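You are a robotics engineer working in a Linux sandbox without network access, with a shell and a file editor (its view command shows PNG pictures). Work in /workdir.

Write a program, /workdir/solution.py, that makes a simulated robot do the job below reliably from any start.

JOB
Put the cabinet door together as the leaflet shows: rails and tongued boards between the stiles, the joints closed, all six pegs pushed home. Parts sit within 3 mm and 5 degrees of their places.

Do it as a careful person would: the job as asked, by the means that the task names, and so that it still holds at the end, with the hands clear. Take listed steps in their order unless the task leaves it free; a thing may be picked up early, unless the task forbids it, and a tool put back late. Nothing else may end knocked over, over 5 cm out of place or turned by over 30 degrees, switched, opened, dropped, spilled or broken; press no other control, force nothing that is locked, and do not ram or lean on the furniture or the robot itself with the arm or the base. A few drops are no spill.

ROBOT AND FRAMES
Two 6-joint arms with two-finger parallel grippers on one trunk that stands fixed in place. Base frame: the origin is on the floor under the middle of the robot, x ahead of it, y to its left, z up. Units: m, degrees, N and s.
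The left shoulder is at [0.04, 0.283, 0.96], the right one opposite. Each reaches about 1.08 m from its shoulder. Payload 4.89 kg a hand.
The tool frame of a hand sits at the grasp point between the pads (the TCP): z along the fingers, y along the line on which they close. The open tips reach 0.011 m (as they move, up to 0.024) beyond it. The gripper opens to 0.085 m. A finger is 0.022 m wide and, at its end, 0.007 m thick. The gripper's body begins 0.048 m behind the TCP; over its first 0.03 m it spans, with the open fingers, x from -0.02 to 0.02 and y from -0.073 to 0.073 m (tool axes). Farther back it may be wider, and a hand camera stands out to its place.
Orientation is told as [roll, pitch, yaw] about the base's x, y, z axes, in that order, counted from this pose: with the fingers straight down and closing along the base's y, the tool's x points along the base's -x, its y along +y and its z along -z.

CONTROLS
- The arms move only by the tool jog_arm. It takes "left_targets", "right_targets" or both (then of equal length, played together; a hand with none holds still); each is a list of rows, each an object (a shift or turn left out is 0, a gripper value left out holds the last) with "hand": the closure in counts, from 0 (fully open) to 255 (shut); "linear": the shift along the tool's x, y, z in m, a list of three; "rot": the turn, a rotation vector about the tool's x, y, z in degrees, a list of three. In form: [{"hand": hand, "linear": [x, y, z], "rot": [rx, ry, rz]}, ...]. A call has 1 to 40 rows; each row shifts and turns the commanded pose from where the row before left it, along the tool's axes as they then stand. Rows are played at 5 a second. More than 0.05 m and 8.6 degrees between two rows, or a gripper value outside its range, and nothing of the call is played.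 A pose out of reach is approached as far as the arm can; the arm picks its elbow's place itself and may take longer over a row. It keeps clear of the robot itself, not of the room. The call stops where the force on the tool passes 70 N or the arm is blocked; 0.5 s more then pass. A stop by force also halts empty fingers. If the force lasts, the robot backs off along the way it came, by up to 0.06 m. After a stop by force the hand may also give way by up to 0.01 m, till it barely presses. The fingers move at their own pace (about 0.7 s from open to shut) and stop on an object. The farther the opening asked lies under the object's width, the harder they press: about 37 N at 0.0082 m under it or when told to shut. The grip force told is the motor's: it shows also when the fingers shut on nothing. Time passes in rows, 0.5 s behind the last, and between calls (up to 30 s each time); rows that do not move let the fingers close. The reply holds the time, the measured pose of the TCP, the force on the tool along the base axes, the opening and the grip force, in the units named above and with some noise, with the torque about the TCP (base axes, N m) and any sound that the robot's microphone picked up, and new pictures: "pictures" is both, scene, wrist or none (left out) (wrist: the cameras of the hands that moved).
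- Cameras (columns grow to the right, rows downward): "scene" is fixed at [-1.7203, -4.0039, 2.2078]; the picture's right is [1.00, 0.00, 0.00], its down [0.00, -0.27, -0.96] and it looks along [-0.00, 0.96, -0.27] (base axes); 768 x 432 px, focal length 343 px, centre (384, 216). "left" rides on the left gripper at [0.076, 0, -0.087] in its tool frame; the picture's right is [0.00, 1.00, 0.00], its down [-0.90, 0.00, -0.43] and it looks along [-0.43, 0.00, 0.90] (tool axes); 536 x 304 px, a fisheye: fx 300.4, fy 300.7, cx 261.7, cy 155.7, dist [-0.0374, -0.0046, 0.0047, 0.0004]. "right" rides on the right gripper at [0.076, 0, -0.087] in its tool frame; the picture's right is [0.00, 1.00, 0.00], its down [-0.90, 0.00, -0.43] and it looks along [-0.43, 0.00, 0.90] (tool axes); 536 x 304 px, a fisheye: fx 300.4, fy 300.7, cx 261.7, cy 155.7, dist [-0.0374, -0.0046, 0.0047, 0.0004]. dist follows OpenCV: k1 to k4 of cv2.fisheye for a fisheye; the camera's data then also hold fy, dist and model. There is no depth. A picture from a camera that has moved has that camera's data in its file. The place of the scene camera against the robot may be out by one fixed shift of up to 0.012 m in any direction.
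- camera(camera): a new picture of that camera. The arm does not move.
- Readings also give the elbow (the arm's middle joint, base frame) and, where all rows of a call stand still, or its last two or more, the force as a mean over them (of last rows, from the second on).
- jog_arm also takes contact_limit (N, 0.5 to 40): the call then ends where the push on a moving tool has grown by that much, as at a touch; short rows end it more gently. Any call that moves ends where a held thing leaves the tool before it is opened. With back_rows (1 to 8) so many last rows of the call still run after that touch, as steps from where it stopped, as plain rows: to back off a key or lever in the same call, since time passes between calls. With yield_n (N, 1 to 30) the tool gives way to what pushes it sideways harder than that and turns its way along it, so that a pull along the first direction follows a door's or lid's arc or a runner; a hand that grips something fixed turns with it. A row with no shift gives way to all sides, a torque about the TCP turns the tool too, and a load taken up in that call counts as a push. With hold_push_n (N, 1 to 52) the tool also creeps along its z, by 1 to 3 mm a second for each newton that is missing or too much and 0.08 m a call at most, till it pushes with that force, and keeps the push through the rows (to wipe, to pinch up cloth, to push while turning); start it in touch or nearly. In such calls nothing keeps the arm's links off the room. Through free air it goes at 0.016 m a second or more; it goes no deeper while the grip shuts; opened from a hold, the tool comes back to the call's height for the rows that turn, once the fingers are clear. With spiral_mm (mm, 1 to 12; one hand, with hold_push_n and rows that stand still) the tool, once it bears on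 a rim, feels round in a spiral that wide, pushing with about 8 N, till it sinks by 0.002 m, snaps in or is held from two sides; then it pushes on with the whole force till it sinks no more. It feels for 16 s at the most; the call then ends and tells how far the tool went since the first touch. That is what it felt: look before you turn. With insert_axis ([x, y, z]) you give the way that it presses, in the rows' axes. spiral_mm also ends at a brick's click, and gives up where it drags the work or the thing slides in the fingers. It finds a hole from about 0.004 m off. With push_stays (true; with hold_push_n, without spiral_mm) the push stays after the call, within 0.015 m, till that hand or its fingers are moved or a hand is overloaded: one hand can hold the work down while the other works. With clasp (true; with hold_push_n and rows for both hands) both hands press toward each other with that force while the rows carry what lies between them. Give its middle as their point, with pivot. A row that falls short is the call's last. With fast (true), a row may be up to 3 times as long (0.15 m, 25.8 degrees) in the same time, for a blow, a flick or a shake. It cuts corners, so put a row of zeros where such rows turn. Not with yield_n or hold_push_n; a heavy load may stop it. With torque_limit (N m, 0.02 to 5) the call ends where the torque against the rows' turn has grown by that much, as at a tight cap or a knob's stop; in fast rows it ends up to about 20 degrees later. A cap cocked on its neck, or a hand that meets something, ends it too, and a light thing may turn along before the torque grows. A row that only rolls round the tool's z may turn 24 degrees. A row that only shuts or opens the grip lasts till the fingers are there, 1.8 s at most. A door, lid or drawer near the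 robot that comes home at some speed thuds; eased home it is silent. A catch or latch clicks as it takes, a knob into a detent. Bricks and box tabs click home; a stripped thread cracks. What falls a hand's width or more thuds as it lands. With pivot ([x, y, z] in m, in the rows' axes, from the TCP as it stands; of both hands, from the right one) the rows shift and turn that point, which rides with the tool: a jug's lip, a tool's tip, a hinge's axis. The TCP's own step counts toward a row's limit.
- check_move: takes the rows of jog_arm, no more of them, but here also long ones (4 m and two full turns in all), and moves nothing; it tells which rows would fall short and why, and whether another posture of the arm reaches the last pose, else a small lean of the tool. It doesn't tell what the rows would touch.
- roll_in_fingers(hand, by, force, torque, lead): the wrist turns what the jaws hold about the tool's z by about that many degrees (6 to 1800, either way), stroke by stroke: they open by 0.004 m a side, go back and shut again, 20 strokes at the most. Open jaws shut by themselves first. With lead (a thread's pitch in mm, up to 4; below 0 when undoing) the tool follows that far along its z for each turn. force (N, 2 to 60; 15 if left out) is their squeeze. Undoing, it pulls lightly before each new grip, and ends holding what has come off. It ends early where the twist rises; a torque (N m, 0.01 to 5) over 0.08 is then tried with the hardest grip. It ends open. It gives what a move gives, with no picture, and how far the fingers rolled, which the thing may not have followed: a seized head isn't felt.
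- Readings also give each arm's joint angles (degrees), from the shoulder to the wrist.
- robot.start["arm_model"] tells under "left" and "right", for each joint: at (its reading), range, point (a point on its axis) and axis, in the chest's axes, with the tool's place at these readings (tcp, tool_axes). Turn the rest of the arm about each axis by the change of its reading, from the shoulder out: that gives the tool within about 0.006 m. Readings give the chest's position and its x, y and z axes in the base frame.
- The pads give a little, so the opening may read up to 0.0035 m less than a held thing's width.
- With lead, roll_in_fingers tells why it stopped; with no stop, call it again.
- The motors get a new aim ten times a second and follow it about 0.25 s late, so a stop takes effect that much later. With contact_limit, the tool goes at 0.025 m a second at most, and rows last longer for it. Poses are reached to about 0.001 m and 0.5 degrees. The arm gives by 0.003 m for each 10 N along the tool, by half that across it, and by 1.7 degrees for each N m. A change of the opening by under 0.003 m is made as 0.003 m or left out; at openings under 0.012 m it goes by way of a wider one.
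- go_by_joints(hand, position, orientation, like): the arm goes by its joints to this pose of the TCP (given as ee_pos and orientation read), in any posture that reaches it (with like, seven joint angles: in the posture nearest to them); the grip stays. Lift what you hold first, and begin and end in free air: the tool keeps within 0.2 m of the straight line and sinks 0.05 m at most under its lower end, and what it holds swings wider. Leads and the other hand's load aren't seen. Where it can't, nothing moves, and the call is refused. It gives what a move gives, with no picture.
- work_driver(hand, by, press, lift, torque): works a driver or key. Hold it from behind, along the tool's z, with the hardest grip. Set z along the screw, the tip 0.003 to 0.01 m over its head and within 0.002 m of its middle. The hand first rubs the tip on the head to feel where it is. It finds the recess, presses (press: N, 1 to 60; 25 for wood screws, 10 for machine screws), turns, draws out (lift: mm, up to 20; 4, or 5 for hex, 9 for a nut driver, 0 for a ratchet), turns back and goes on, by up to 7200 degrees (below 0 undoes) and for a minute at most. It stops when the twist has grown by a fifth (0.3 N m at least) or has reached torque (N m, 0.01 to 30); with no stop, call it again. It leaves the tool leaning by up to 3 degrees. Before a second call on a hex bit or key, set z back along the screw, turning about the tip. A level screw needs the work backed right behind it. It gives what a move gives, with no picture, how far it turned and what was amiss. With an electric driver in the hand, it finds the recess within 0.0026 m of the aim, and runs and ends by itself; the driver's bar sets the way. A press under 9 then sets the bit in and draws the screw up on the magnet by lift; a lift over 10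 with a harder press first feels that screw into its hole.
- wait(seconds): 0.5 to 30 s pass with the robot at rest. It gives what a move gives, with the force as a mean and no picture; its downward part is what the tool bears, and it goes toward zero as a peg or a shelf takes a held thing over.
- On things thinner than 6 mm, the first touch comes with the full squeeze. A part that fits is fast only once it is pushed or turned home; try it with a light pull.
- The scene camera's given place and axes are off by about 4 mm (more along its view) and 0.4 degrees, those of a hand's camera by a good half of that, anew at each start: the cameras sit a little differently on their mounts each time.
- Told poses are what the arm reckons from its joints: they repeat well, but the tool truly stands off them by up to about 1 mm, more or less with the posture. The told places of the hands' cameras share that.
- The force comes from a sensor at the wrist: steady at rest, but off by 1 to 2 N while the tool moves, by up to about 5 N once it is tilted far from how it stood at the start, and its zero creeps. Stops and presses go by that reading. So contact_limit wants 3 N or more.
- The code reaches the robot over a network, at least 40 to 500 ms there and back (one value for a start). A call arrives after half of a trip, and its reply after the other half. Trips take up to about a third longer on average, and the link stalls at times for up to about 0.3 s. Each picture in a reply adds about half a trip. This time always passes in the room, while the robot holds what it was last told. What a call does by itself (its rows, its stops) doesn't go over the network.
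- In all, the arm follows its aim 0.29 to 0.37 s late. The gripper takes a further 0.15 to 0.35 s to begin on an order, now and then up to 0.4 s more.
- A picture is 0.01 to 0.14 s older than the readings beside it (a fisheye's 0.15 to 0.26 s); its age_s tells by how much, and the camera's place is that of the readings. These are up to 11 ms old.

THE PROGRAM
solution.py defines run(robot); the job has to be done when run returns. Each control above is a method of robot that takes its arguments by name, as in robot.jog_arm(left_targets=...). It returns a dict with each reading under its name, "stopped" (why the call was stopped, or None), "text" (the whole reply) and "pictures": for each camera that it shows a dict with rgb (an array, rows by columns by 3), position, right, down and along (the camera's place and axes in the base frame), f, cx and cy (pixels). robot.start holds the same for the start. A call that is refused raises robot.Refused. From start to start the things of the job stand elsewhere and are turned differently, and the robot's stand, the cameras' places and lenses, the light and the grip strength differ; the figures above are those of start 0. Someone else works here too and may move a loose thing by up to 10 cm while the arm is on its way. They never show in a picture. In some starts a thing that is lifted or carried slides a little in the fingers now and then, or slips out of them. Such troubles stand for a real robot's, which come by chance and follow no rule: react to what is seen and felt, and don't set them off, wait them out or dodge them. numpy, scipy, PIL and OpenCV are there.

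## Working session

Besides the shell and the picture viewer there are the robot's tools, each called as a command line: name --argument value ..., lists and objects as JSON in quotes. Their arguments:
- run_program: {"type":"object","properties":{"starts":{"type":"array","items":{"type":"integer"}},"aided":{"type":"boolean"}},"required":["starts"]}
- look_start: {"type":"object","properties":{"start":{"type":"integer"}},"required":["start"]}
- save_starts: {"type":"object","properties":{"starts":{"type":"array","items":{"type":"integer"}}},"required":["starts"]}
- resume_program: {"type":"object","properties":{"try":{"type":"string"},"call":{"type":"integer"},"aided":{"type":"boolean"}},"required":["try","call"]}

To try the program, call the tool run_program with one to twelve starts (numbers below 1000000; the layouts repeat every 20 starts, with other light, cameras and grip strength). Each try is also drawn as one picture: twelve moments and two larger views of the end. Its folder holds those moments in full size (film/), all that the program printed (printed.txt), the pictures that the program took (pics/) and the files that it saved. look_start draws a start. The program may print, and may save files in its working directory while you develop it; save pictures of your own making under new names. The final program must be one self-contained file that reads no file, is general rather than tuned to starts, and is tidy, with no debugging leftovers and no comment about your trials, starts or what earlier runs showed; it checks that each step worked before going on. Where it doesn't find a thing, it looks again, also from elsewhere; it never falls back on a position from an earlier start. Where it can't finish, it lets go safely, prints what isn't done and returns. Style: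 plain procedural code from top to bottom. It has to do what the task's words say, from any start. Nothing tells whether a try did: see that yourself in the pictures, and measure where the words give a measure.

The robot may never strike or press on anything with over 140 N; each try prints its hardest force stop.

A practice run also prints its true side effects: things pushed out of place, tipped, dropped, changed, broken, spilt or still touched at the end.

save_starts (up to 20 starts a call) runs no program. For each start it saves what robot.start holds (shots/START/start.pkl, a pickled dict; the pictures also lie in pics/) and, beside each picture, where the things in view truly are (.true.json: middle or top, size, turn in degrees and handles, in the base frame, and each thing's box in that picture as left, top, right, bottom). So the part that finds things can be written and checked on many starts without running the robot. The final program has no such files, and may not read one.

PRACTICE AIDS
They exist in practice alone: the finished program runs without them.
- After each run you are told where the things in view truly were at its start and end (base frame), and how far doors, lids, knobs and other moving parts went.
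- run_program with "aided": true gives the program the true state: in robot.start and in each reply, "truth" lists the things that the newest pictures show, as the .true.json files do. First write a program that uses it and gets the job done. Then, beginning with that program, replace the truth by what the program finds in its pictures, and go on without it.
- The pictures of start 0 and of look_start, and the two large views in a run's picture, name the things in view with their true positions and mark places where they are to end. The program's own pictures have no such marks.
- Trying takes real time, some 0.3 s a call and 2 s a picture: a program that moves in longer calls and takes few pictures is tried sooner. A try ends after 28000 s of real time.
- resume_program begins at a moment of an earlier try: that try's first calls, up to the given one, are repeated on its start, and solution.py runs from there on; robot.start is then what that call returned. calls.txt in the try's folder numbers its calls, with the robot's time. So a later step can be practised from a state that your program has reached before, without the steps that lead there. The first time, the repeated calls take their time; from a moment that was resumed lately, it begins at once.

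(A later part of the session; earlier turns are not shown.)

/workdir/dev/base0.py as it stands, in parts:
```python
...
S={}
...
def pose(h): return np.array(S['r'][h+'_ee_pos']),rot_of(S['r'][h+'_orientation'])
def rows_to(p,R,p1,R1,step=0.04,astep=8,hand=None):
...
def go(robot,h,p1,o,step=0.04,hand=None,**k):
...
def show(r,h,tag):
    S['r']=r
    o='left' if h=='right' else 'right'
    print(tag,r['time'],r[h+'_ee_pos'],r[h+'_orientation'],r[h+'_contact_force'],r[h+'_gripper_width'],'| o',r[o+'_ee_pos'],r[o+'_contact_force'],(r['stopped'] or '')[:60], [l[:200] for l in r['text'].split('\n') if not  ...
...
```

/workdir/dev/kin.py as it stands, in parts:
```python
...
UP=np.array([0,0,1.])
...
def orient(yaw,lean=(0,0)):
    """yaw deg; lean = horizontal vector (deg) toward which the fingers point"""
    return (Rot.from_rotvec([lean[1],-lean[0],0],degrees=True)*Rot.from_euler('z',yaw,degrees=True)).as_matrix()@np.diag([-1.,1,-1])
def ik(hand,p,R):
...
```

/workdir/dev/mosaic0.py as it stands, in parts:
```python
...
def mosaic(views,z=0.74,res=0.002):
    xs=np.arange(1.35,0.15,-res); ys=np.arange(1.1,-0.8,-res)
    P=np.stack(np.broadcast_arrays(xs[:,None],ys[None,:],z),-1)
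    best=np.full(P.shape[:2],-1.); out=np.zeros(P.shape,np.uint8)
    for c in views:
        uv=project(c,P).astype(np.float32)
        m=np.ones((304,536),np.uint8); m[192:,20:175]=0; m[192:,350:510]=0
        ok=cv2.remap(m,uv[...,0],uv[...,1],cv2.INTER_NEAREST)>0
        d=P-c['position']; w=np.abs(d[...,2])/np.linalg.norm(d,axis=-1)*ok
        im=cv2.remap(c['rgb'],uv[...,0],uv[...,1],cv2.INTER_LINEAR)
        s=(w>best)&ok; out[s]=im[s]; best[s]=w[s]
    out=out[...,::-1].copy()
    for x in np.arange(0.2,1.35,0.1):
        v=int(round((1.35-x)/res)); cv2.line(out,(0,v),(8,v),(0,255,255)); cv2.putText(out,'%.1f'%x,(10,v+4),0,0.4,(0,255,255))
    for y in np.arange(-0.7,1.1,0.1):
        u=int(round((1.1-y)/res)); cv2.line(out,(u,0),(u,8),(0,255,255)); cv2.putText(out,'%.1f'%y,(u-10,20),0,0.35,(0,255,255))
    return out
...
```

View /workdir/dev/m.png

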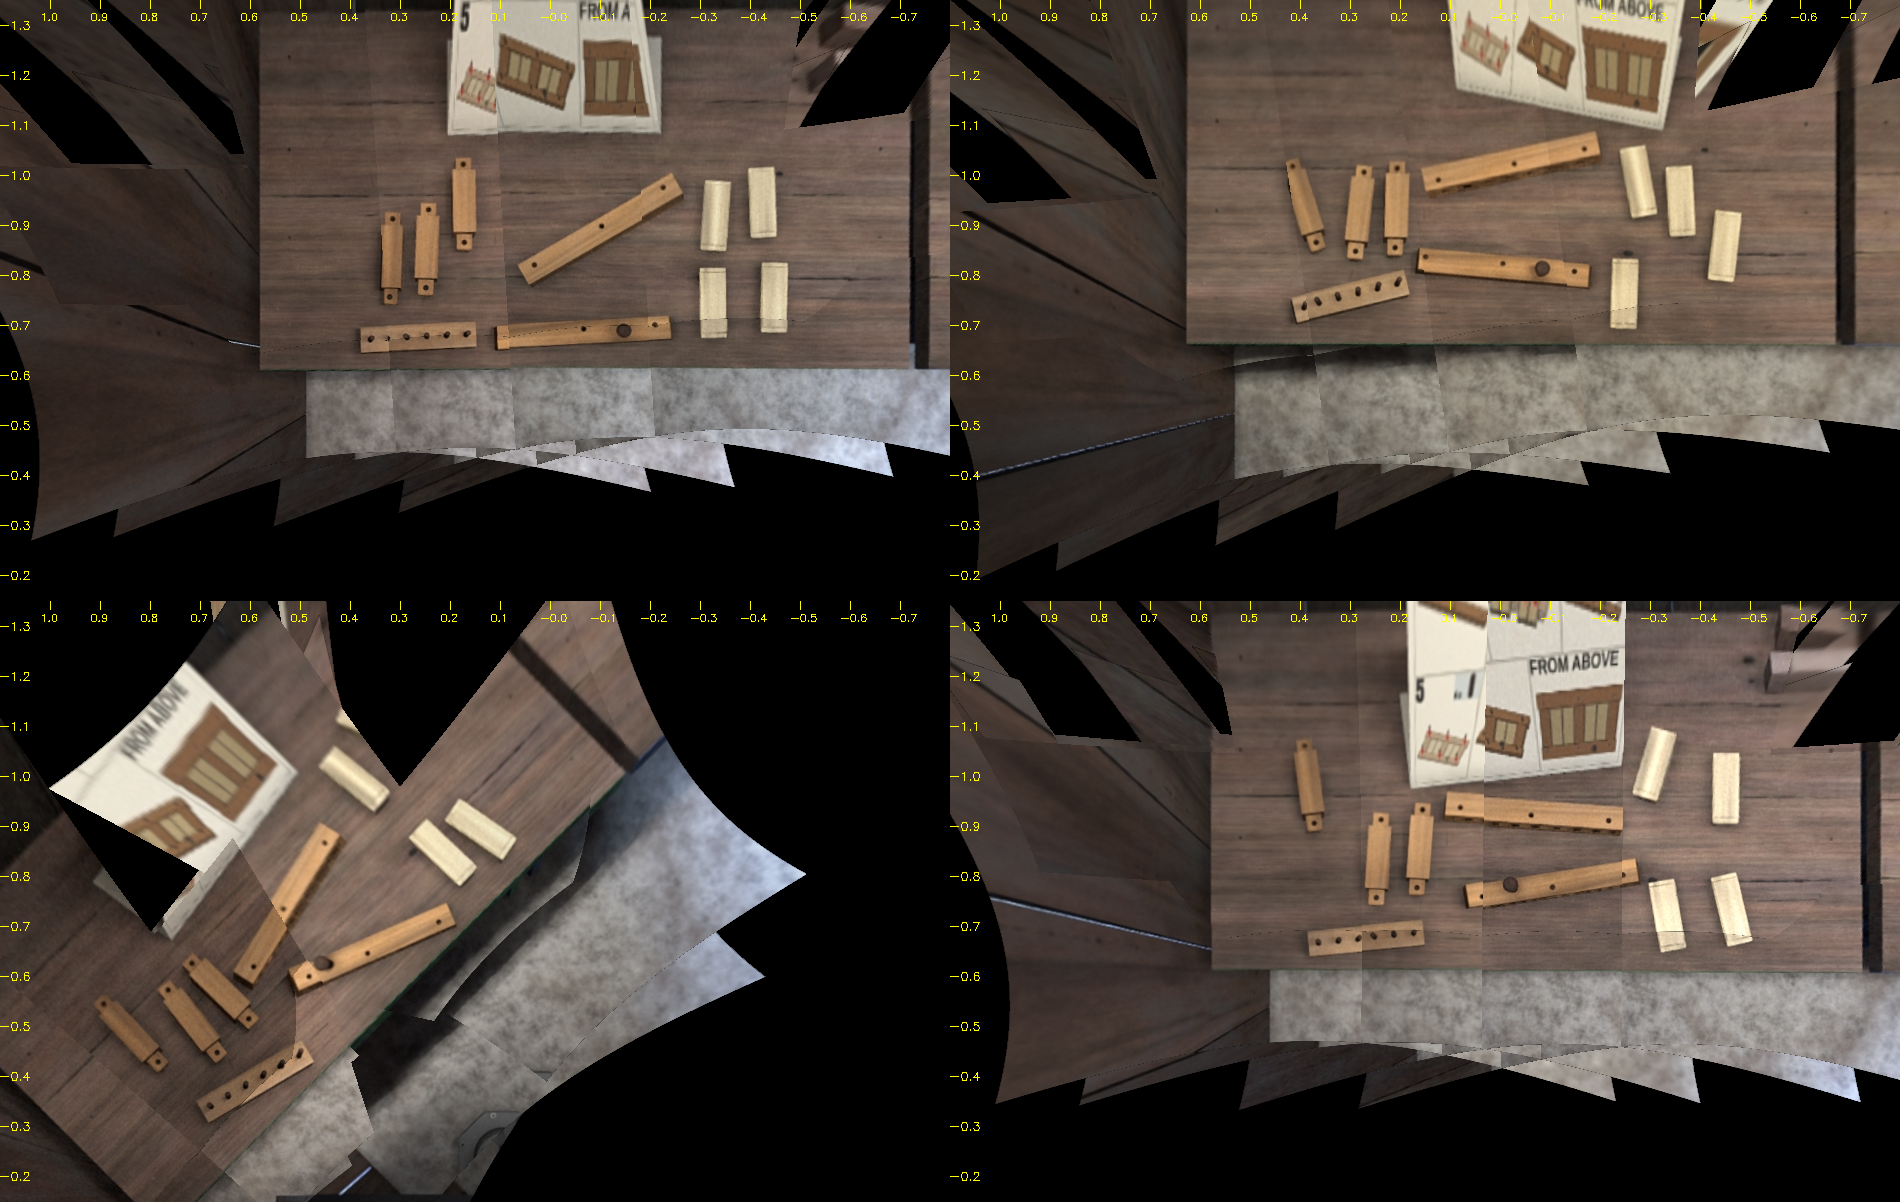

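```bash
cd /workdir; cat dev/base0.py > solution.py; sed '/__main__/,$d' dev/kin.py >> solution.py; cat >> solution.py <<'E'
def run(robot):
    S['r']=robot.start
    def chk(h,p1,R1):
        p,R=pose(h); rows=rows_to(p,R,np.array(p1),R1,step=1,astep=400)
        print(h,np.round(p1,2),robot.check_move(**{h+'_targets':rows})['text'][:260])
    for p in [(0.42,0.22,1.1),(0.49,0.31,1.1),(0.55,0.3,0.9),(0.5,0.3,0.9)]:
        chk('right',p,orient(45))
    for p in [(0.62,0.25,0.78),(0.52,0.35,0.78),(0.41,0.46,0.78)]:
        chk('right',p,orient(45,(20,20)))
    h='left'
    def tb(tag):
        r=robot.camera(camera='left'); print(tag,[(t['centre'],t['yaw'],t['tilt']) for t in (r['truth']['things'] if isinstance(r['truth'],dict) else r['truth']) if 'board' in t['name'] and t['centre'][1]>0.25])
    go(robot,'right',[0.6,-0.2,1.05],[0,0,0])
    go(robot,h,[0.6,0.5,1.05],[0,0,0],hand=255)
    R=orient(-90,(42,-8))
    tip=np.array([1.072,0.315,0.758]); p=tip-R[:,2]*0.024+UP*0.008
    print(ik(h,p,R))
    r=go(robot,h,p+[-0.03,0,0.05],R); r=go(robot,h,p+[0,0,0.01],R);show(r,h,'over'); tb('a')
    r=go(robot,h,p-[0,0,0.02],R,step=0.004,contact_limit=6); show(r,h,'touch')
    p=pose(h)[0]
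    r=go(robot,h,p-[0,0,0.001],R); show(r,h,'press')
    for i in range(4):
        r=go(robot,h,p-[0.025*(i+1),0,0.001],R,step=0.008); tb('b')
    go(robot,h,pose(h)[0]+[0,0,0.06],R)
E
```

```text
(no output)
```

run_program --starts '[18]' --aided true

```text
start 18: the program ran to its end; ended at 23 s after 23 calls; force stops 0; side effects: none; picture: runs/009_start18/film.png
truly, at the start (base frame, m): plain door stile middle [0.729, 0.521, 0.751], turned -32.0 degrees; knobbed door stile middle [0.648, 0.359, 0.764], turned 114.0 degrees; door rail middle [0.559, 0.658, 0.751], turned -44.0 degrees; door rail middle [0.501, 0.711, 0.751], turned -52.0 degrees; door rail middle [0.478, 0.829, 0.751], turned -47.0 degrees; tongued board middle [0.839, 0.215, 0.749], turned -43.0 degrees; tongued board middle [0.884, 0.142, 0.749], turned -34.0 degrees; tongued board middle [1.086, 0.35, 0.749], turned -23.0 degrees; door peg middle [0.337, 0.675, 0.768], turned -60.0 degrees; door peg middle [0.356, 0.642, 0.768], turned -60.0 degrees; door peg middle [0.375, 0.609, 0.768], turned -60.0 degrees; door peg middle [0.394, 0.576, 0.768], turned -60.0 degrees; door peg middle [0.414, 0.543, 0.768], turned -60.0 degrees; door peg middle [0.433, 0.511, 0.768], turned -60.0 degrees; peg block middle [0.385, 0.593, 0.75], turned -60.0 degrees
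truly, at the end (base frame, m): plain door stile middle [0.729, 0.521, 0.751], turned -32.0 degrees; knobbed door stile middle [0.648, 0.359, 0.764], turned 114.0 degrees; door rail middle [0.559, 0.658, 0.751], turned -44.0 degrees; door rail middle [0.501, 0.711, 0.751], turned -52.0 degrees; door rail middle [0.478, 0.829, 0.751], turned -47.0 degrees; tongued board middle [0.839, 0.215, 0.749], turned -43.0 degrees; tongued board middle [0.884, 0.142, 0.749], turned -34.0 degrees; tongued board middle [0.965, 0.394, 0.749], turned -36.0 degrees; tongued board middle [0.993, 0.345, 0.749], turned -36.0 degrees; offcut middle [1.329, 0.354, 0.757], turned -43.0 degrees; leaflet middle [0.89, 0.706, 0.873], turned -37.0 degrees
s)
right [0.55 0.3  0.9 ] every row is in reach
right [0.5 0.3 0.9] every row is in reach
right [0.62 0.25 0.78] every row is in reach
right [0.52 0.35 0.78] every row is in reach
right [0.41 0.46 0.78] every row is in reach
right -> [ 0.6  -0.2   1.05] got [0.5997, -0.2003, 1.0499] [0.1, 0.0, -0.1] [-0.1, 0.4, 0.0] 0.0851 None 2.7
left -> [0.6  0.5  1.05] got [0.5999, 0.4994, 1.0502] [0.2, 0.4, 0.1] [0.5, 0.0, 0.5] 0.0 None 6.0
(np.float64(0.7550785102325853), np.float64(4.32846508083525), np.float64(90.4316465816993), np.float64(0.8947235925878755))
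left -> [1.026  0.318  0.8336] got [1.0271, 0.3182, 0.8373] [42.8, -7.4, -93.2] [1.6, 1.8, 2.0] 0.0 None 10.2
left -> [1.056  0.318  0.7936] got [1.0561, 0.3186, 0.7935] [42.1, -7.1, -92.7] [1.1, 2.0, 1.4] 0.0 None 11.4
over 11.4 [1.0561, 0.3186, 0.7935] [42.1, -7.1, -92.7] [1.1, 2.0, 1.4] 0.0 | o [0.6, -0.2, 1.0497] [-0.5, 0.8, -0.7]  []
a [([0.98, 0.387, 0.749], -39.0, 0), ([1.086, 0.35, 0.749], -23.0, 0)]
left -> [1.056  0.318  0.7636] got [1.0562, 0.3187, 0.7796] [42.2, -7.1, -92.7] [2.6, 2.4, 2.6] 0.0 stopped in row 6 (left hand): the force on the tool changed by as much as was asked; the commanded pose now lies on the row's line, as far along as the tool got 13.4
touch 13.4 [1.0562, 0.3187, 0.7796] [42.2, -7.1, -92.7] [2.6, 2.4, 2.6] 0.0 | o [0.5999, -0.1999, 1.0498] [-0.6, 0.8, -0.6] stopped in row 6 (left hand): the force on the tool changed  []
left -> [1.0562 0.3187 0.7786] got [1.0561, 0.3188, 0.7797] [42.4, -7.8, -92.7] [1.0, 2.3, 4.3] 0.0 None 14.3
press 14.3 [1.0561, 0.3188, 0.7797] [42.4, -7.8, -92.7] [1.0, 2.3, 4.3] 0.0 | o [0.5998, -0.1999, 1.0498] [-1.0, 0.9, -0.5]  []
left -> [1.0312 0.3187 0.7786] got [1.0314, 0.3178, 0.7797] [42.4, -7.0, -93.2] [3.1, 2.1, 5.2] 0.0 None 15.8
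b [([0.98, 0.387, 0.749], -39.0, 0), ([1.067, 0.346, 0.749], -32.0, 0)]
left -> [1.0062 0.3187 0.7786] got [1.0065, 0.3187, 0.7797] [42.5, -7.3, -92.8] [3.0, 1.8, 6.9] 0.0 None 17.4
b [([0.98, 0.387, 0.749], -39.0, 0), ([1.044, 0.346, 0.749], -36.0, 0)]
left -> [0.9812 0.3187 0.7786] got [0.9813, 0.3184, 0.7798] [42.4, -7.3, -92.8] [4.3, 1.8, 7.1] 0.0 None 19.0
b [([0.98, 0.387, 0.749], -39.0, 0), ([1.019, 0.345, 0.749], -36.0, 0)]
left -> [0.9562 0.3187 0.7786] got [0.9562, 0.3183, 0.7795] [42.5, -7.3, -92.8] [4.6, 1.7, 9.7] 0.0 None 20.6
b [([0.965, 0.393, 0.749], -36.0, 0), ([0.994, 0.345, 0.749], -36.0, 0)]
left -> [0.9562 0.3183 0.8395] got [0.9566, 0.318, 0.8333] [41.2, -7.5, -92.6] [1.1, 1.5, 1.0] 0.0 None 22.7
```

```bash
cd /workdir; head -8 $(ls -d runs/*_start18 | tail -1)/printed.txt | cut -c1-400
```

```text
right [0.42 0.22 1.1 ] every row is in reach
right [0.49 0.31 1.1 ] right hand would fall short: row 1 (row 1: joint 3 at its end (1 is at the shoulder); short by 0.016 m and 2.0 degrees; no clear posture reaches the last pose from here; it does with the tool turned by [30.0, 0.0, 0.0] degrees about the base axes)
right [0.55 0.3  0.9 ] every row is in reach
right [0.5 0.3 0.9] every row is in reach
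right [0.62 0.25 0.78] every row is in reach
right [0.52 0.35 0.78] every row is in reach
right [0.41 0.46 0.78] every row is in reach
right -> [ 0.6  -0.2   1.05] got [0.5997, -0.2003, 1.0499] [0.1, 0.0, -0.1] [-0.1, 0.4, 0.0] 0.0851 None 2.7
```

```bash
cd /workdir; cat > src/00_head.py <<'E'
"""Assembles the cabinet door: stile, three rails, four boards, knobbed stile, six pegs.

The hand cameras find the parts by fitting their known outlines to the pictures.
A part's pose is (x, y, yaw) on the bench; its own x runs along its length, and
the groove of a stile faces its own +y. Lengths are in m, yaws of parts in radians.
"""
import itertools
from types import SimpleNamespace

import cv2
import numpy as np
from scipy.ndimage import gaussian_filter1d, map_coordinates
from scipy.spatial.transform import Rotation

UP = np.array([0.0, 0.0, 1.0])
HANDS = ("left", "right")
SIDE = {"left": 1, "right": -1}
OTHER = {"left": "right", "right": "left"}

# Length, width and height of the parts, and their details.
SIZE = {
    "plain stile": (0.352, 0.044, 0.022),
    "knobbed stile": (0.352, 0.044, 0.022),
    "rail": (0.180, 0.044, 0.022),
    "board": (0.136, 0.051, 0.0155),
    "peg block": (0.228, 0.048, 0.020),
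}
COUNT = {"plain stile": 1, "knobbed stile": 1, "rail": 3, "board": 4, "peg block": 1}
JOINTS = (-0.148, 0.0, 0.148)
HOLE_Y, HOLE_RADIUS = 0.006, 0.0053
KNOB = (0.074, -0.003, 0.045)
SHOULDER, TENON_HOLE, TENON_WIDTH, TENON_TOP = 0.060, 0.076, 0.030, 0.0155
SLOTS = (-0.095, -0.057, -0.019, 0.019, 0.057, 0.095)
PEG_LENGTH, PEG_WIDTH, PEG_TOP_IN_BLOCK = 0.036, 0.010, 0.046

# What the program knows at the moment; filled in by run().
S = SimpleNamespace()


class Trouble(Exception):
    """A step did not work out."""


# ---------------------------------------------------------------- geometry

def wrap(angle, period=2 * np.pi):
    return (angle + period / 2) % period - period / 2


def heading(angle):
    return np.array([np.cos(angle), np.sin(angle), 0.0])


def turn(angle):
    c, s = np.cos(angle), np.sin(angle)
    return np.array([[c, -s, 0], [s, c, 0], [0, 0, 1.0]])


def to_world(pose, points):
    """Points of a part, with heights above the bench, in the base frame."""
    return np.asarray(points, float) @ turn(pose[2]).T + [pose[0], pose[1], S.bench]


def to_local(pose, points):
    return (np.asarray(points, float) - [pose[0], pose[1], S.bench]) @ turn(pose[2])


def compose(pose, offset):
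    x, y, _ = to_world(pose, [offset[0], offset[1], 0])
    return np.array([x, y, pose[2] + offset[2]])


def relative(pose, other):
    x, y, _ = to_local(pose, [other[0], other[1], 0])
    return np.array([x, y, wrap(other[2] - pose[2])])


def new_part(kind, pose):
    return SimpleNamespace(kind=kind, pose=np.array(pose, float), fitted=False)


def boxes_of(kind):
    """The solid of a part as boxes (low corner, high corner) in its own frame."""
    length, width, height = SIZE[kind]
    if kind == "rail":
        return [((-SHOULDER, -width / 2, 0), (SHOULDER, width / 2, height)),
                ((-length / 2, -TENON_WIDTH / 2, 0), (length / 2, TENON_WIDTH / 2, TENON_TOP))]
    boxes = [((-length / 2, -width / 2, 0), (length / 2, width / 2, height))]
    if kind == "knobbed stile":
        boxes.append(((KNOB[0] - 0.014, KNOB[1] - 0.014, 0), (KNOB[0] + 0.014, KNOB[1] + 0.014, 0.048)))
    if kind == "peg block":
        boxes += [((x - 0.006, -0.006, 0), (x + 0.006, 0.006, PEG_TOP_IN_BLOCK)) for x in SLOTS]
    return boxes


def holes_of(kind):
    if kind.endswith("stile"):
        return np.array([(x, HOLE_Y, SIZE[kind][2]) for x in JOINTS])
    if kind == "rail":
        return np.array([(x, 0, TENON_TOP) for x in (-TENON_HOLE, TENON_HOLE)])
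    if kind == "peg block":
        return np.array([(x, 0, SIZE[kind][2]) for x in SLOTS])
    return np.zeros((0, 3))


def outline_of(kind):
    """Points on the top edges of a part, and at each the direction from light to dark."""
    length, width, height = SIZE[kind]
    x, y, t = length / 2, width / 2, TENON_WIDTH / 2
    if kind == "rail":
        lines = [((SHOULDER, y), (-SHOULDER, y), height), ((x, -t), (x, t), TENON_TOP),
                 ((x, t), (SHOULDER, t), TENON_TOP), ((SHOULDER, -t), (x, -t), TENON_TOP),
                 ((SHOULDER, t), (SHOULDER, y), height), ((SHOULDER, -y), (SHOULDER, -t), height)]
    else:
        lines = [((x, y), (-x, y), height), ((x, -y), (x, y), height)]
    points, normals = [], []
    for (a, b, z), sign in itertools.product(lines, (1, -1)):
        a, b = sign * np.array(a), sign * np.array(b)
        span = np.linalg.norm(b - a)
        along = (b - a) / span
        for s in np.linspace(0.0025, span - 0.0025, max(2, int(span / (0.004 if span > 0.06 else 0.002)))):
            points.append([*(a + along * s), z])
            normals.append([along[1], -along[0], 0])
    if kind != "peg block":
        for hole, angle in itertools.product(holes_of(kind), np.arange(16) * np.pi / 8):
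            points.append(hole + HOLE_RADIUS * heading(angle))
            normals.append(-heading(angle))
    return np.array(points), np.array(normals)


OUTLINE = {kind: outline_of(kind) for kind in SIZE}
E
cat > src/20_vision.py <<'E'


# ---------------------------------------------------------------- cameras

def finger_reach(width):
    """How far the finger tips stand beyond the TCP at an opening."""
    return np.interp(width, [0.018, 0.032, 0.044, 0.052, 0.068, 0.085], [0.024, 0.0233, 0.0219, 0.0206, 0.0168, 0.011])


def gripper_boxes(width):
    """Fingers and links as boxes in the tool frame."""
    tip, half = finger_reach(width), width / 2
    boxes = [((-0.02, -half - 0.032, -0.078), (0.02, half + 0.032, tip - 0.052))]
    for low, high in (((-0.011, half, tip - 0.015), (0.011, half + 0.008, tip)),
                      ((-0.011, half, tip - 0.038), (0.011, half + 0.015, tip - 0.015)),
                      ((-0.018, half - 0.006, tip - 0.06), (0.018, half + 0.031, tip - 0.038))):
        boxes += [(low, high), ((low[0], -high[1], low[2]), (high[0], -low[1], high[2]))]
    return boxes


def box_corners(box):
    return np.array(list(itertools.product(*zip(*box))))


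def make_view(picture, hand, position, axes, width):
    """A hand camera's picture with all that the fitting needs."""
    rgb = picture["rgb"].astype(np.float32)
    u, _, v = np.linalg.svd([picture["right"], picture["down"], picture["along"]])
    view = SimpleNamespace(hand=hand, rgb=rgb, light=cv2.GaussianBlur(0.6 * rgb[..., 0] + 0.4 * rgb[..., 1], (0, 0), 0.6),
                           told_position=np.array(picture["position"]), told_axes=u @ v, dist=picture["dist"],
                           focal=np.array([picture["f"], picture["fy"]]), centre=np.array([picture["cx"], picture["cy"]]))
    correct_view(view)
    hidden = np.zeros(rgb.shape[:2], np.uint8)
    for box in gripper_boxes(width):
        pixels = project(view, box_corners(box) @ axes.T + position)
        cv2.fillConvexPoly(hidden, cv2.convexHull(np.round(pixels).astype(np.int32)), 1)
    view.clear = 1 - cv2.dilate(hidden, np.ones((13, 13), np.uint8))
    view.clear[:2] = view.clear[-2:] = view.clear[:, :2] = view.clear[:, -2:] = 0
    return view


def correct_view(view):
    """Applies the measured error of the camera's mount: a shift and a turn in its own axes."""
    mount = S.mount[view.hand]
    view.position = view.told_position + mount[:3] @ view.told_axes
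    view.axes = Rotation.from_rotvec(mount[3:]).as_matrix().T @ view.told_axes


def project(view, points):
    local = (points - view.position) @ view.axes.T
    radius = np.hypot(local[..., 0], local[..., 1]) + 1e-12
    angle = np.minimum(np.arctan2(radius, local[..., 2]), 1.5)
    k, square = view.dist, angle ** 2
    bent = angle * (1 + square * (k[0] + square * (k[1] + square * (k[2] + square * k[3]))))
    return local[..., :2] * (bent / radius)[..., None] * view.focal + view.centre


def sample(image, pixels, order=1):
    return map_coordinates(image, [pixels[..., 1], pixels[..., 0]], order=order, mode="nearest")


def in_sight(view, points, parts=()):
    """Which points are in the picture and hidden neither by the fingers nor by these parts."""
    seen = sample(view.clear, project(view, points), 0) > 0
    for part in parts:
        start = to_local(part.pose, points)
        ray = to_local(part.pose, view.position) - start
        ray[np.abs(ray) < 1e-9] = 1e-9
        for low, high in boxes_of(part.kind):
            a, b = (np.array(low) - start) / ray, (np.array(high) - start) / ray
            enter, leave = np.minimum(a, b).max(-1), np.maximum(a, b).min(-1)
            seen &= (leave < np.maximum(enter, 0.004)) | (enter > 1)
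    return seen


def find_edges(view, part, reach, parts):
    """Looks for the part's edges within reach of where its pose puts them.

    Gives the outline points that are in sight, how far each edge is off (pixels),
    how that changes as the point moves, and whether an edge was found at all.
    """
    local, normals = OUTLINE[part.kind]
    points, normals = to_world(part.pose, local), normals @ turn(part.pose[2]).T
    near = [p for p in parts if p is not part and np.linalg.norm(p.pose[:2] - part.pose[:2]) < 0.4] + [part]
    keep = in_sight(view, points + 0.0003 * UP, near) & in_sight(view, points + 0.003 * normals + 0.0003 * UP, near[:-1])
    keep &= in_sight(view, points - 0.003 * normals + 0.0003 * UP, near)
    points, normals = points[keep], normals[keep]
    pixels = project(view, points)
    slopes = np.stack([(project(view, points + 1e-5 * axis) - pixels) / 1e-5 for axis in np.eye(3)], -1)
    along = np.einsum("nij,nj->ni", slopes, np.cross(UP, normals))
    across = along[:, ::-1] * [1, -1] / np.linalg.norm(along, axis=1, keepdims=True)
    scale = np.einsum("ni,nij,nj->n", across, slopes, normals)
    across *= np.sign(scale)[:, None]
    limit = np.clip(np.abs(scale) * reach, 1.5, 14)
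    steps = np.arange(-34, 35) * 0.5
    profiles = sample(view.light, pixels[:, None] + steps[:, None] * across[:, None])
    falls = -gaussian_filter1d(profiles, 1.2, axis=1, order=1) * 2
    peaks = (falls >= np.roll(falls, 1, 1)) & (falls > np.roll(falls, -1, 1)) & (np.abs(steps) <= limit[:, None])
    best = np.argmax(falls * peaks * (1 - 0.5 * (steps / limit[:, None]) ** 2), axis=1).clip(1, len(steps) - 2)
    rows = np.arange(len(points))
    before, peak, after = (falls[rows, best + i] for i in (-1, 0, 1))
    offsets = steps[best] + 0.25 * (before - after) / np.minimum(before - 2 * peak + after, -1e-6)
    found = peaks[rows, best] & (peak > 0.045 * profiles[rows, best] + 1)
    return points, offsets, np.einsum("ni,nij->nj", across, slopes), found


def fit(views, parts, reaches, others=(), calibrate=False):
    """Moves the parts' poses onto the edges in the pictures, and returns for each part
    the share of its visible outline that lies on an edge, and how much of it was in sight.

    With calibrate, the camera mounts and the bench's height are fitted as well.
    """
    size = 3 * len(parts) + 13
    for reach in reaches:
        blocks, hits, seen = [], np.zeros(len(parts)), np.zeros(len(parts))
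        for view, (i, part) in itertools.product(views, enumerate(parts)):
            points, offsets, slopes, found = find_edges(view, part, reach, [*parts, *others])
            hits[i] += np.sum(found & (np.abs(offsets) < 1.0))
            seen[i] += len(points)
            points, offsets, slopes = points[found], offsets[found], slopes[found]
            rows = np.zeros((len(points), size))
            rows[:, 3 * i:3 * i + 2] = slopes[:, :2]
            rows[:, 3 * i + 2] = np.cross(points - [*part.pose[:2], 0], slopes)[:, 2]
            if calibrate:
                k = size - 13 + 6 * HANDS.index(view.hand)
                rows[:, k:k + 3] = -slopes @ view.axes.T
                rows[:, k + 3:k + 6] = -np.cross(points - view.position, slopes) @ view.axes.T
                rows[:, -1] = slopes[:, 2]
            blocks.append((rows, offsets))
        rows, offsets = (np.concatenate(b) for b in zip(*blocks))
        stiffness = np.concatenate([np.tile([1e5, 1e5, 1e3], len(parts)), np.tile([1e6] * 3 + [1e6] * 3, 2), [1e4]])
        pull = np.zeros(size)
        if calibrate:
            pull[-13:-1] = -np.concatenate([S.mount[hand] for hand in HANDS])
        step = np.zeros(size)
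        for spread in np.geomspace(max(reach * 700, 0.4), 0.4, 5):
            weighted = rows.T / (1 + ((offsets - rows @ step) / spread) ** 2)
            step = np.linalg.solve(weighted @ rows + np.diag(stiffness), weighted @ offsets + stiffness * pull)
        for i, part in enumerate(parts):
            part.pose = part.pose + step[3 * i:3 * i + 3]
        if calibrate:
            S.bench += step[-1]
            for hand, change in zip(HANDS, step[-13:-1].reshape(2, 6)):
                S.mount[hand] = S.mount[hand] + change
            for view in views:
                correct_view(view)
    return hits / np.maximum(seen, 1), seen / [len(OUTLINE[part.kind][0]) for part in parts]


def colour_at(views, points, parts=()):
    """The colour at each point from the nearest view that shows it, or NaN."""
    colours, nearest = np.full((len(points), 3), np.nan), np.full(len(points), np.inf)
    for view in views:
        distance = np.where(in_sight(view, points, parts), np.linalg.norm(points - view.position, axis=1), np.inf)
        better = distance < nearest
        pixels = project(view, points[better])
        colours[better] = np.stack([sample(view.rgb[..., c], pixels) for c in range(3)], -1) + 1
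        nearest[better] = distance[better]
    return colours


def darkness(views, pose, spots, parts=()):
    """How much darker the spots of a part are than its top 15 mm beside them (0 to 1), or NaN."""
    spots = np.array(spots, float).reshape(-1, 3)
    beside = np.array([spots + [x, 0, 0] for x in (-0.0105, 0.0105)])
    result = np.full(len(spots), np.nan)
    for view in sorted(views, key=lambda v: -np.linalg.norm(v.position[:2] - pose[:2])):
        points = to_world(pose, np.concatenate([spots[None], beside]))
        light = sample(view.light, project(view, points)) + 1
        result = np.where(in_sight(view, points, parts).all(0), 1 - light[0] / light[1:].max(0), result)
    return result


def plane_grid(centre, half, step, height):
    ticks = np.arange(-half, half, step)
    return np.stack(np.broadcast_arrays(centre[0] + ticks[None], centre[1] + ticks[:, None], S.bench + height), -1)


def rectified(view, image, grid):
    """A picture laid onto a level grid, and where it has something to show."""
    u, v = np.moveaxis(project(view, grid).astype(np.float32), -1, 0)
    clear = cv2.remap(view.clear, u, v, cv2.INTER_NEAREST)
    distance = np.linalg.norm(grid - view.position, axis=-1)
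    weight = cv2.erode(clear, np.ones((5, 5), np.uint8)) * ((view.position[2] - grid[..., 2]) / distance ** 2) ** 4
    return cv2.remap(image, u, v, cv2.INTER_LINEAR, borderMode=cv2.BORDER_REPLICATE), weight.astype(np.float32)


def likely_poses(views, kind, centre, radius, count):
    """The poses around a place where the outline of a kind of part best matches the pictures."""
    step, length = 0.0025, SIZE[kind][0]
    grid = plane_grid(centre, radius + length / 2, step, SIZE[kind][2] - 0.002)
    slopes, total = np.zeros((2, *grid.shape[:2]), np.float32), np.zeros(grid.shape[:2], np.float32)
    for view in views:
        image, weight = rectified(view, np.log(view.light + 10), grid)
        slope = np.array(np.gradient(cv2.GaussianBlur(image, (0, 0), 0.8))[::-1])
        slopes += weight * slope / np.sqrt((slope ** 2).sum(0) + 0.06 ** 2)
        total += weight
    slopes = [cv2.GaussianBlur(s / (total + 1e-9), (0, 0), 0.7) for s in slopes]
    points, normals = OUTLINE[kind]
    half = int(length / 2 / step) + 4
    score, best_yaw = np.full(total.shape, -1, np.float32), np.zeros(total.shape)
    for yaw in np.linspace(0, np.pi, int(length / 0.004), endpoint=False):
        cells = np.round(points @ turn(yaw).T / step).astype(int) + half
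        match = 0
        for axis, slope in enumerate(slopes):
            kernel = np.zeros((2 * half + 1, 2 * half + 1), np.float32)
            np.add.at(kernel, (cells[:, 1], cells[:, 0]), -(normals @ turn(yaw).T)[:, axis] / len(points))
            match = match + cv2.filter2D(slope, -1, kernel, borderType=cv2.BORDER_CONSTANT)
        best_yaw[match > score] = yaw
        score = np.maximum(score, match)
    score[np.linalg.norm(grid[..., :2] - centre[:2], axis=-1) > radius] = -1
    poses = []
    while len(poses) < count and score.max() > 0.2:
        cell = np.unravel_index(score.argmax(), score.shape)
        poses.append(np.array([*grid[cell][:2], best_yaw[cell]]))
        score[np.linalg.norm(grid[..., :2] - grid[cell][:2], axis=-1) < 0.02] = -1
    return poses
E
cat > dev/lib.py <<'E'
import glob,sys,pickle,time
import numpy as np
src=''.join(open(f).read() for f in sorted(glob.glob('/workdir/src/*.py')))
exec(compile(src,'all','exec'),globals())
def reset():
    S.bench=0.74; S.mount={h:np.zeros(6) for h in HANDS}
def truth_part(t):
    k={'plain door stile':'plain stile','knobbed door stile':'knobbed stile','door rail':'rail','tongued board':'board','peg block':'peg block'}.get(t['name'])
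    if not k: return None
    yaw=t['yaw']+{'plain stile':180,'rail':90,'board':90}.get(k,0)
    return new_part(k,[*t['centre'][:2],wrap(np.radians(yaw))])
def draw(view,parts,sc=2,reach=0.002):
    im=cv2.resize(view.rgb.astype(np.uint8)[...,::-1].copy(),None,fx=sc,fy=sc,interpolation=cv2.INTER_CUBIC)
    cs,_=cv2.findContours(cv2.resize(1-view.clear,None,fx=sc,fy=sc),cv2.RETR_LIST,cv2.CHAIN_APPROX_NONE); cv2.drawContours(im,cs,-1,(255,128,0),1)
    for p in parts:
        pts,off,sl,f=find_edges(view,p,reach,parts)
        for q,o,ff in zip(project(view,pts),off,f):
            cv2.circle(im,tuple(np.round((q+0.5)*sc-0.5).astype(int).tolist()),1,(0,255,0) if ff and abs(o)<1 else (0,0,255),-1)
    return im[::-1,::-1].copy()
E
cat > dev/t1.py <<'E'
import sys; sys.path.insert(0,'dev')
from lib import *
np.set_printoptions(precision=3,suppress=True,linewidth=200)
for s in (0,8,18,5):
    reset()
    raw,truth=pickle.load(open(f'runs/008_start{s}/survey.pkl','rb'))
    views=[make_view(c,c['hand'],*c['tool'],0.085) for c in raw]
    tp=[p for p in map(truth_part,truth) if p]
    parts=[new_part(p.kind,p.pose) for p in tp]
    t=time.time()
    q=fit(views,parts,[0.006,0.004,0.003,0.002,0.002],calibrate=True)
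    print(s,time.time()-t,q,S.bench,{h:(m[:3]*1000,np.degrees(m[3:])) for h,m in S.mount.items()})
    print(np.array([(a.pose-b.pose)*[1000,1000,57.3] for a,b in zip(parts,tp)]).T)
    if s==0: cv2.imwrite('dev/m.png',np.vstack([draw(views[1],parts,3),draw(views[5],parts,3)]))
    if s in(0,18):
      for kind in ['plain stile','rail','board','peg block']:
        t=time.time(); ps=likely_poses(views,kind,np.mean([p.pose for p in tp],0),0.6,8)
        print(kind,round(time.time()-t,1),[(lambda p:(p.kind[:5],int(1000*np.linalg.norm(p.pose[:2]-q[:2])),int(np.degrees(wrap(p.pose[2]-q[2],np.pi)))))(min(tp,key=lambda p:np.linalg.norm(p.pose[:2]-q[:2]))) for q in ps])
E
python3 dev/t1.py
```

```text
0 0.7231521606445312 (array([0.996, 0.996, 0.976, 0.971, 0.946, 1.   , 0.998, 0.998, 1.   , 0.979]), array([5.287, 6.183, 4.046, 5.809, 5.964, 3.915, 3.644, 3.788, 3.034, 5.833])) 0.7401045703064951 {'left': (array([-0.4  ,  2.612, -4.052]), array([-0.067, -0.123,  0.084])), 'right': (array([ 0.835,  0.352, -4.178]), array([-0.036,  0.102, -0.256]))}
[[ 0.924  0.581  1.432  1.264  0.555 -0.334 -0.56  -0.629 -0.429  1.097]
 [ 0.634  1.572  1.663  1.437  1.427  0.608  0.853  0.32   0.017  2.279]
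 [ 0.408  0.218 -0.361 -0.028 -0.323 -0.35  -0.12   0.362  0.208 -0.426]]
plain stile 1.8 [('plain', 3, 0), ('knobb', 3, 0), ('plain', 33, 0), ('plain', 33, 0), ('plain', 56, 0), ('knobb', 33, 0), ('knobb', 34, 0), ('peg b', 123, 3)]
rail 1.2 [('rail', 1, 0), ('rail', 1, 2), ('rail', 1, 2), ('knobb', 72, 0), ('knobb', 75, 0), ('plain', 73, 0), ('knobb', 50, 0), ('knobb', 52, 0)]
board 0.8 [('board', 0, 0), ('board', 1, 0), ('board', 0, 2), ('board', 1, 1), ('peg b', 52, 3), ('peg b', 45, 3), ('peg b', 16, 3), ('plain', 110, -1)]
peg block 1.8 [('peg b', 1, 1), ('plain', 63, 0), ('plain', 61, 0), ('board', 46, 0), ('board', 49, 0), ('plain', 29, 0), ('plain', 31, 0), ('knobb', 63, 1)]
8 0.7308838367462158 (array([0.999, 0.989, 0.987, 0.988, 0.97 , 1.   , 1.   , 1.   , 1.   , 1.   ]), array([3.836, 6.34 , 4.33 , 4.309, 4.345, 3.864, 3.432, 3.314, 2.907, 6.426])) 0.7408776597453307 {'left': (array([0.121, 0.984, 1.54 ]), array([ 0.033,  0.072, -0.095])), 'right': (array([-0.177,  1.547, -3.143]), array([-0.102,  0.074,  0.024]))}
[[-0.63  -0.695 -0.583 -0.081 -0.526 -1.156 -1.835 -2.36  -2.459 -0.317]
 [-1.497 -1.838 -2.085 -1.997 -2.203 -2.083 -1.531 -2.112 -1.346 -1.913]
 [-0.07  -0.032 -0.359  0.128 -0.489  0.177 -0.398  0.251  0.42  -0.196]]
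18 0.6978929042816162 (array([0.721, 0.693, 0.815, 0.863, 0.795, 0.822, 1.   , 0.544, 1.   , 0.659]), array([3.343, 3.429, 3.284, 3.716, 3.263, 1.288, 1.   , 1.449, 0.246, 5.093])) 0.739236127574162 {'left': (array([ 1.754,  1.923, -6.153]), array([ 0.003,  0.037, -0.307])), 'right': (array([-1.786,  2.302, -1.631]), array([-0.077,  0.076, -0.247]))}
[[ 4.598  3.824  0.7   -0.335 -1.236  4.228  4.816  7.427  8.373 -0.813]
 [ 0.876 -2.061 -0.725  0.79   2.252 -2.358 -2.409  0.635  1.046  0.411]
 [ 0.844 -0.431  0.574  0.711  0.601 -0.32  -0.285 -0.052 -0.417  0.806]]
plain stile 1.8 [('plain', 6, -1), ('knobb', 5, 1), ('plain', 39, -1), ('plain', 59, -1), ('knobb', 29, 1), ('knobb', 35, 1), ('plain', 30, -1), ('plain', 66, -1)]
rail 1.2 [('rail', 2, -2), ('rail', 2, -1), ('rail', 2, 1), ('knobb', 52, 2), ('knobb', 90, 2), ('plain', 93, -4), ('knobb', 29, -1), ('rail', 18, 2)]
board 0.8 [('board', 4, 0), ('board', 7, -2), ('board', 8, -1), ('peg b', 45, -1), ('plain', 116, 0), ('plain', 96, 0), ('peg b', 52, -1), ('peg b', 11, -1)]
peg block 1.7 [('peg b', 0, 0), ('knobb', 63, 0), ('plain', 55, 0), ('plain', 68, 0), ('plain', 36, 0), ('knobb', 56, 0), ('plain', 23, 0), ('plain', 6, 0)]
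5 0.7273013591766357 (array([0.996, 0.93 , 0.984, 0.978, 0.949, 0.89 , 0.886, 0.984, 1.   , 0.974]), array([4.213, 6.862, 5.716, 6.206, 3.423, 4.407, 3.703, 3.771, 2.941, 5.068])) 0.7378918221243317 {'left': (array([-0.012, -0.494, -4.826]), array([ 0.081,  0.043, -0.084])), 'right': (array([0.122, 0.919, 1.215]), array([-0.148,  0.094, -0.037]))}
[[-0.346 -0.975 -1.179 -1.841 -2.241 -0.891 -0.182 -1.734 -1.492 -1.345]
 [-0.93  -0.773 -0.122  0.063  1.737 -1.842 -1.124 -0.679 -1.655 -0.467]
 [-0.02  -0.013  0.043 -0.19   0.4    0.594  0.264  0.551  0.389  0.387]]
```

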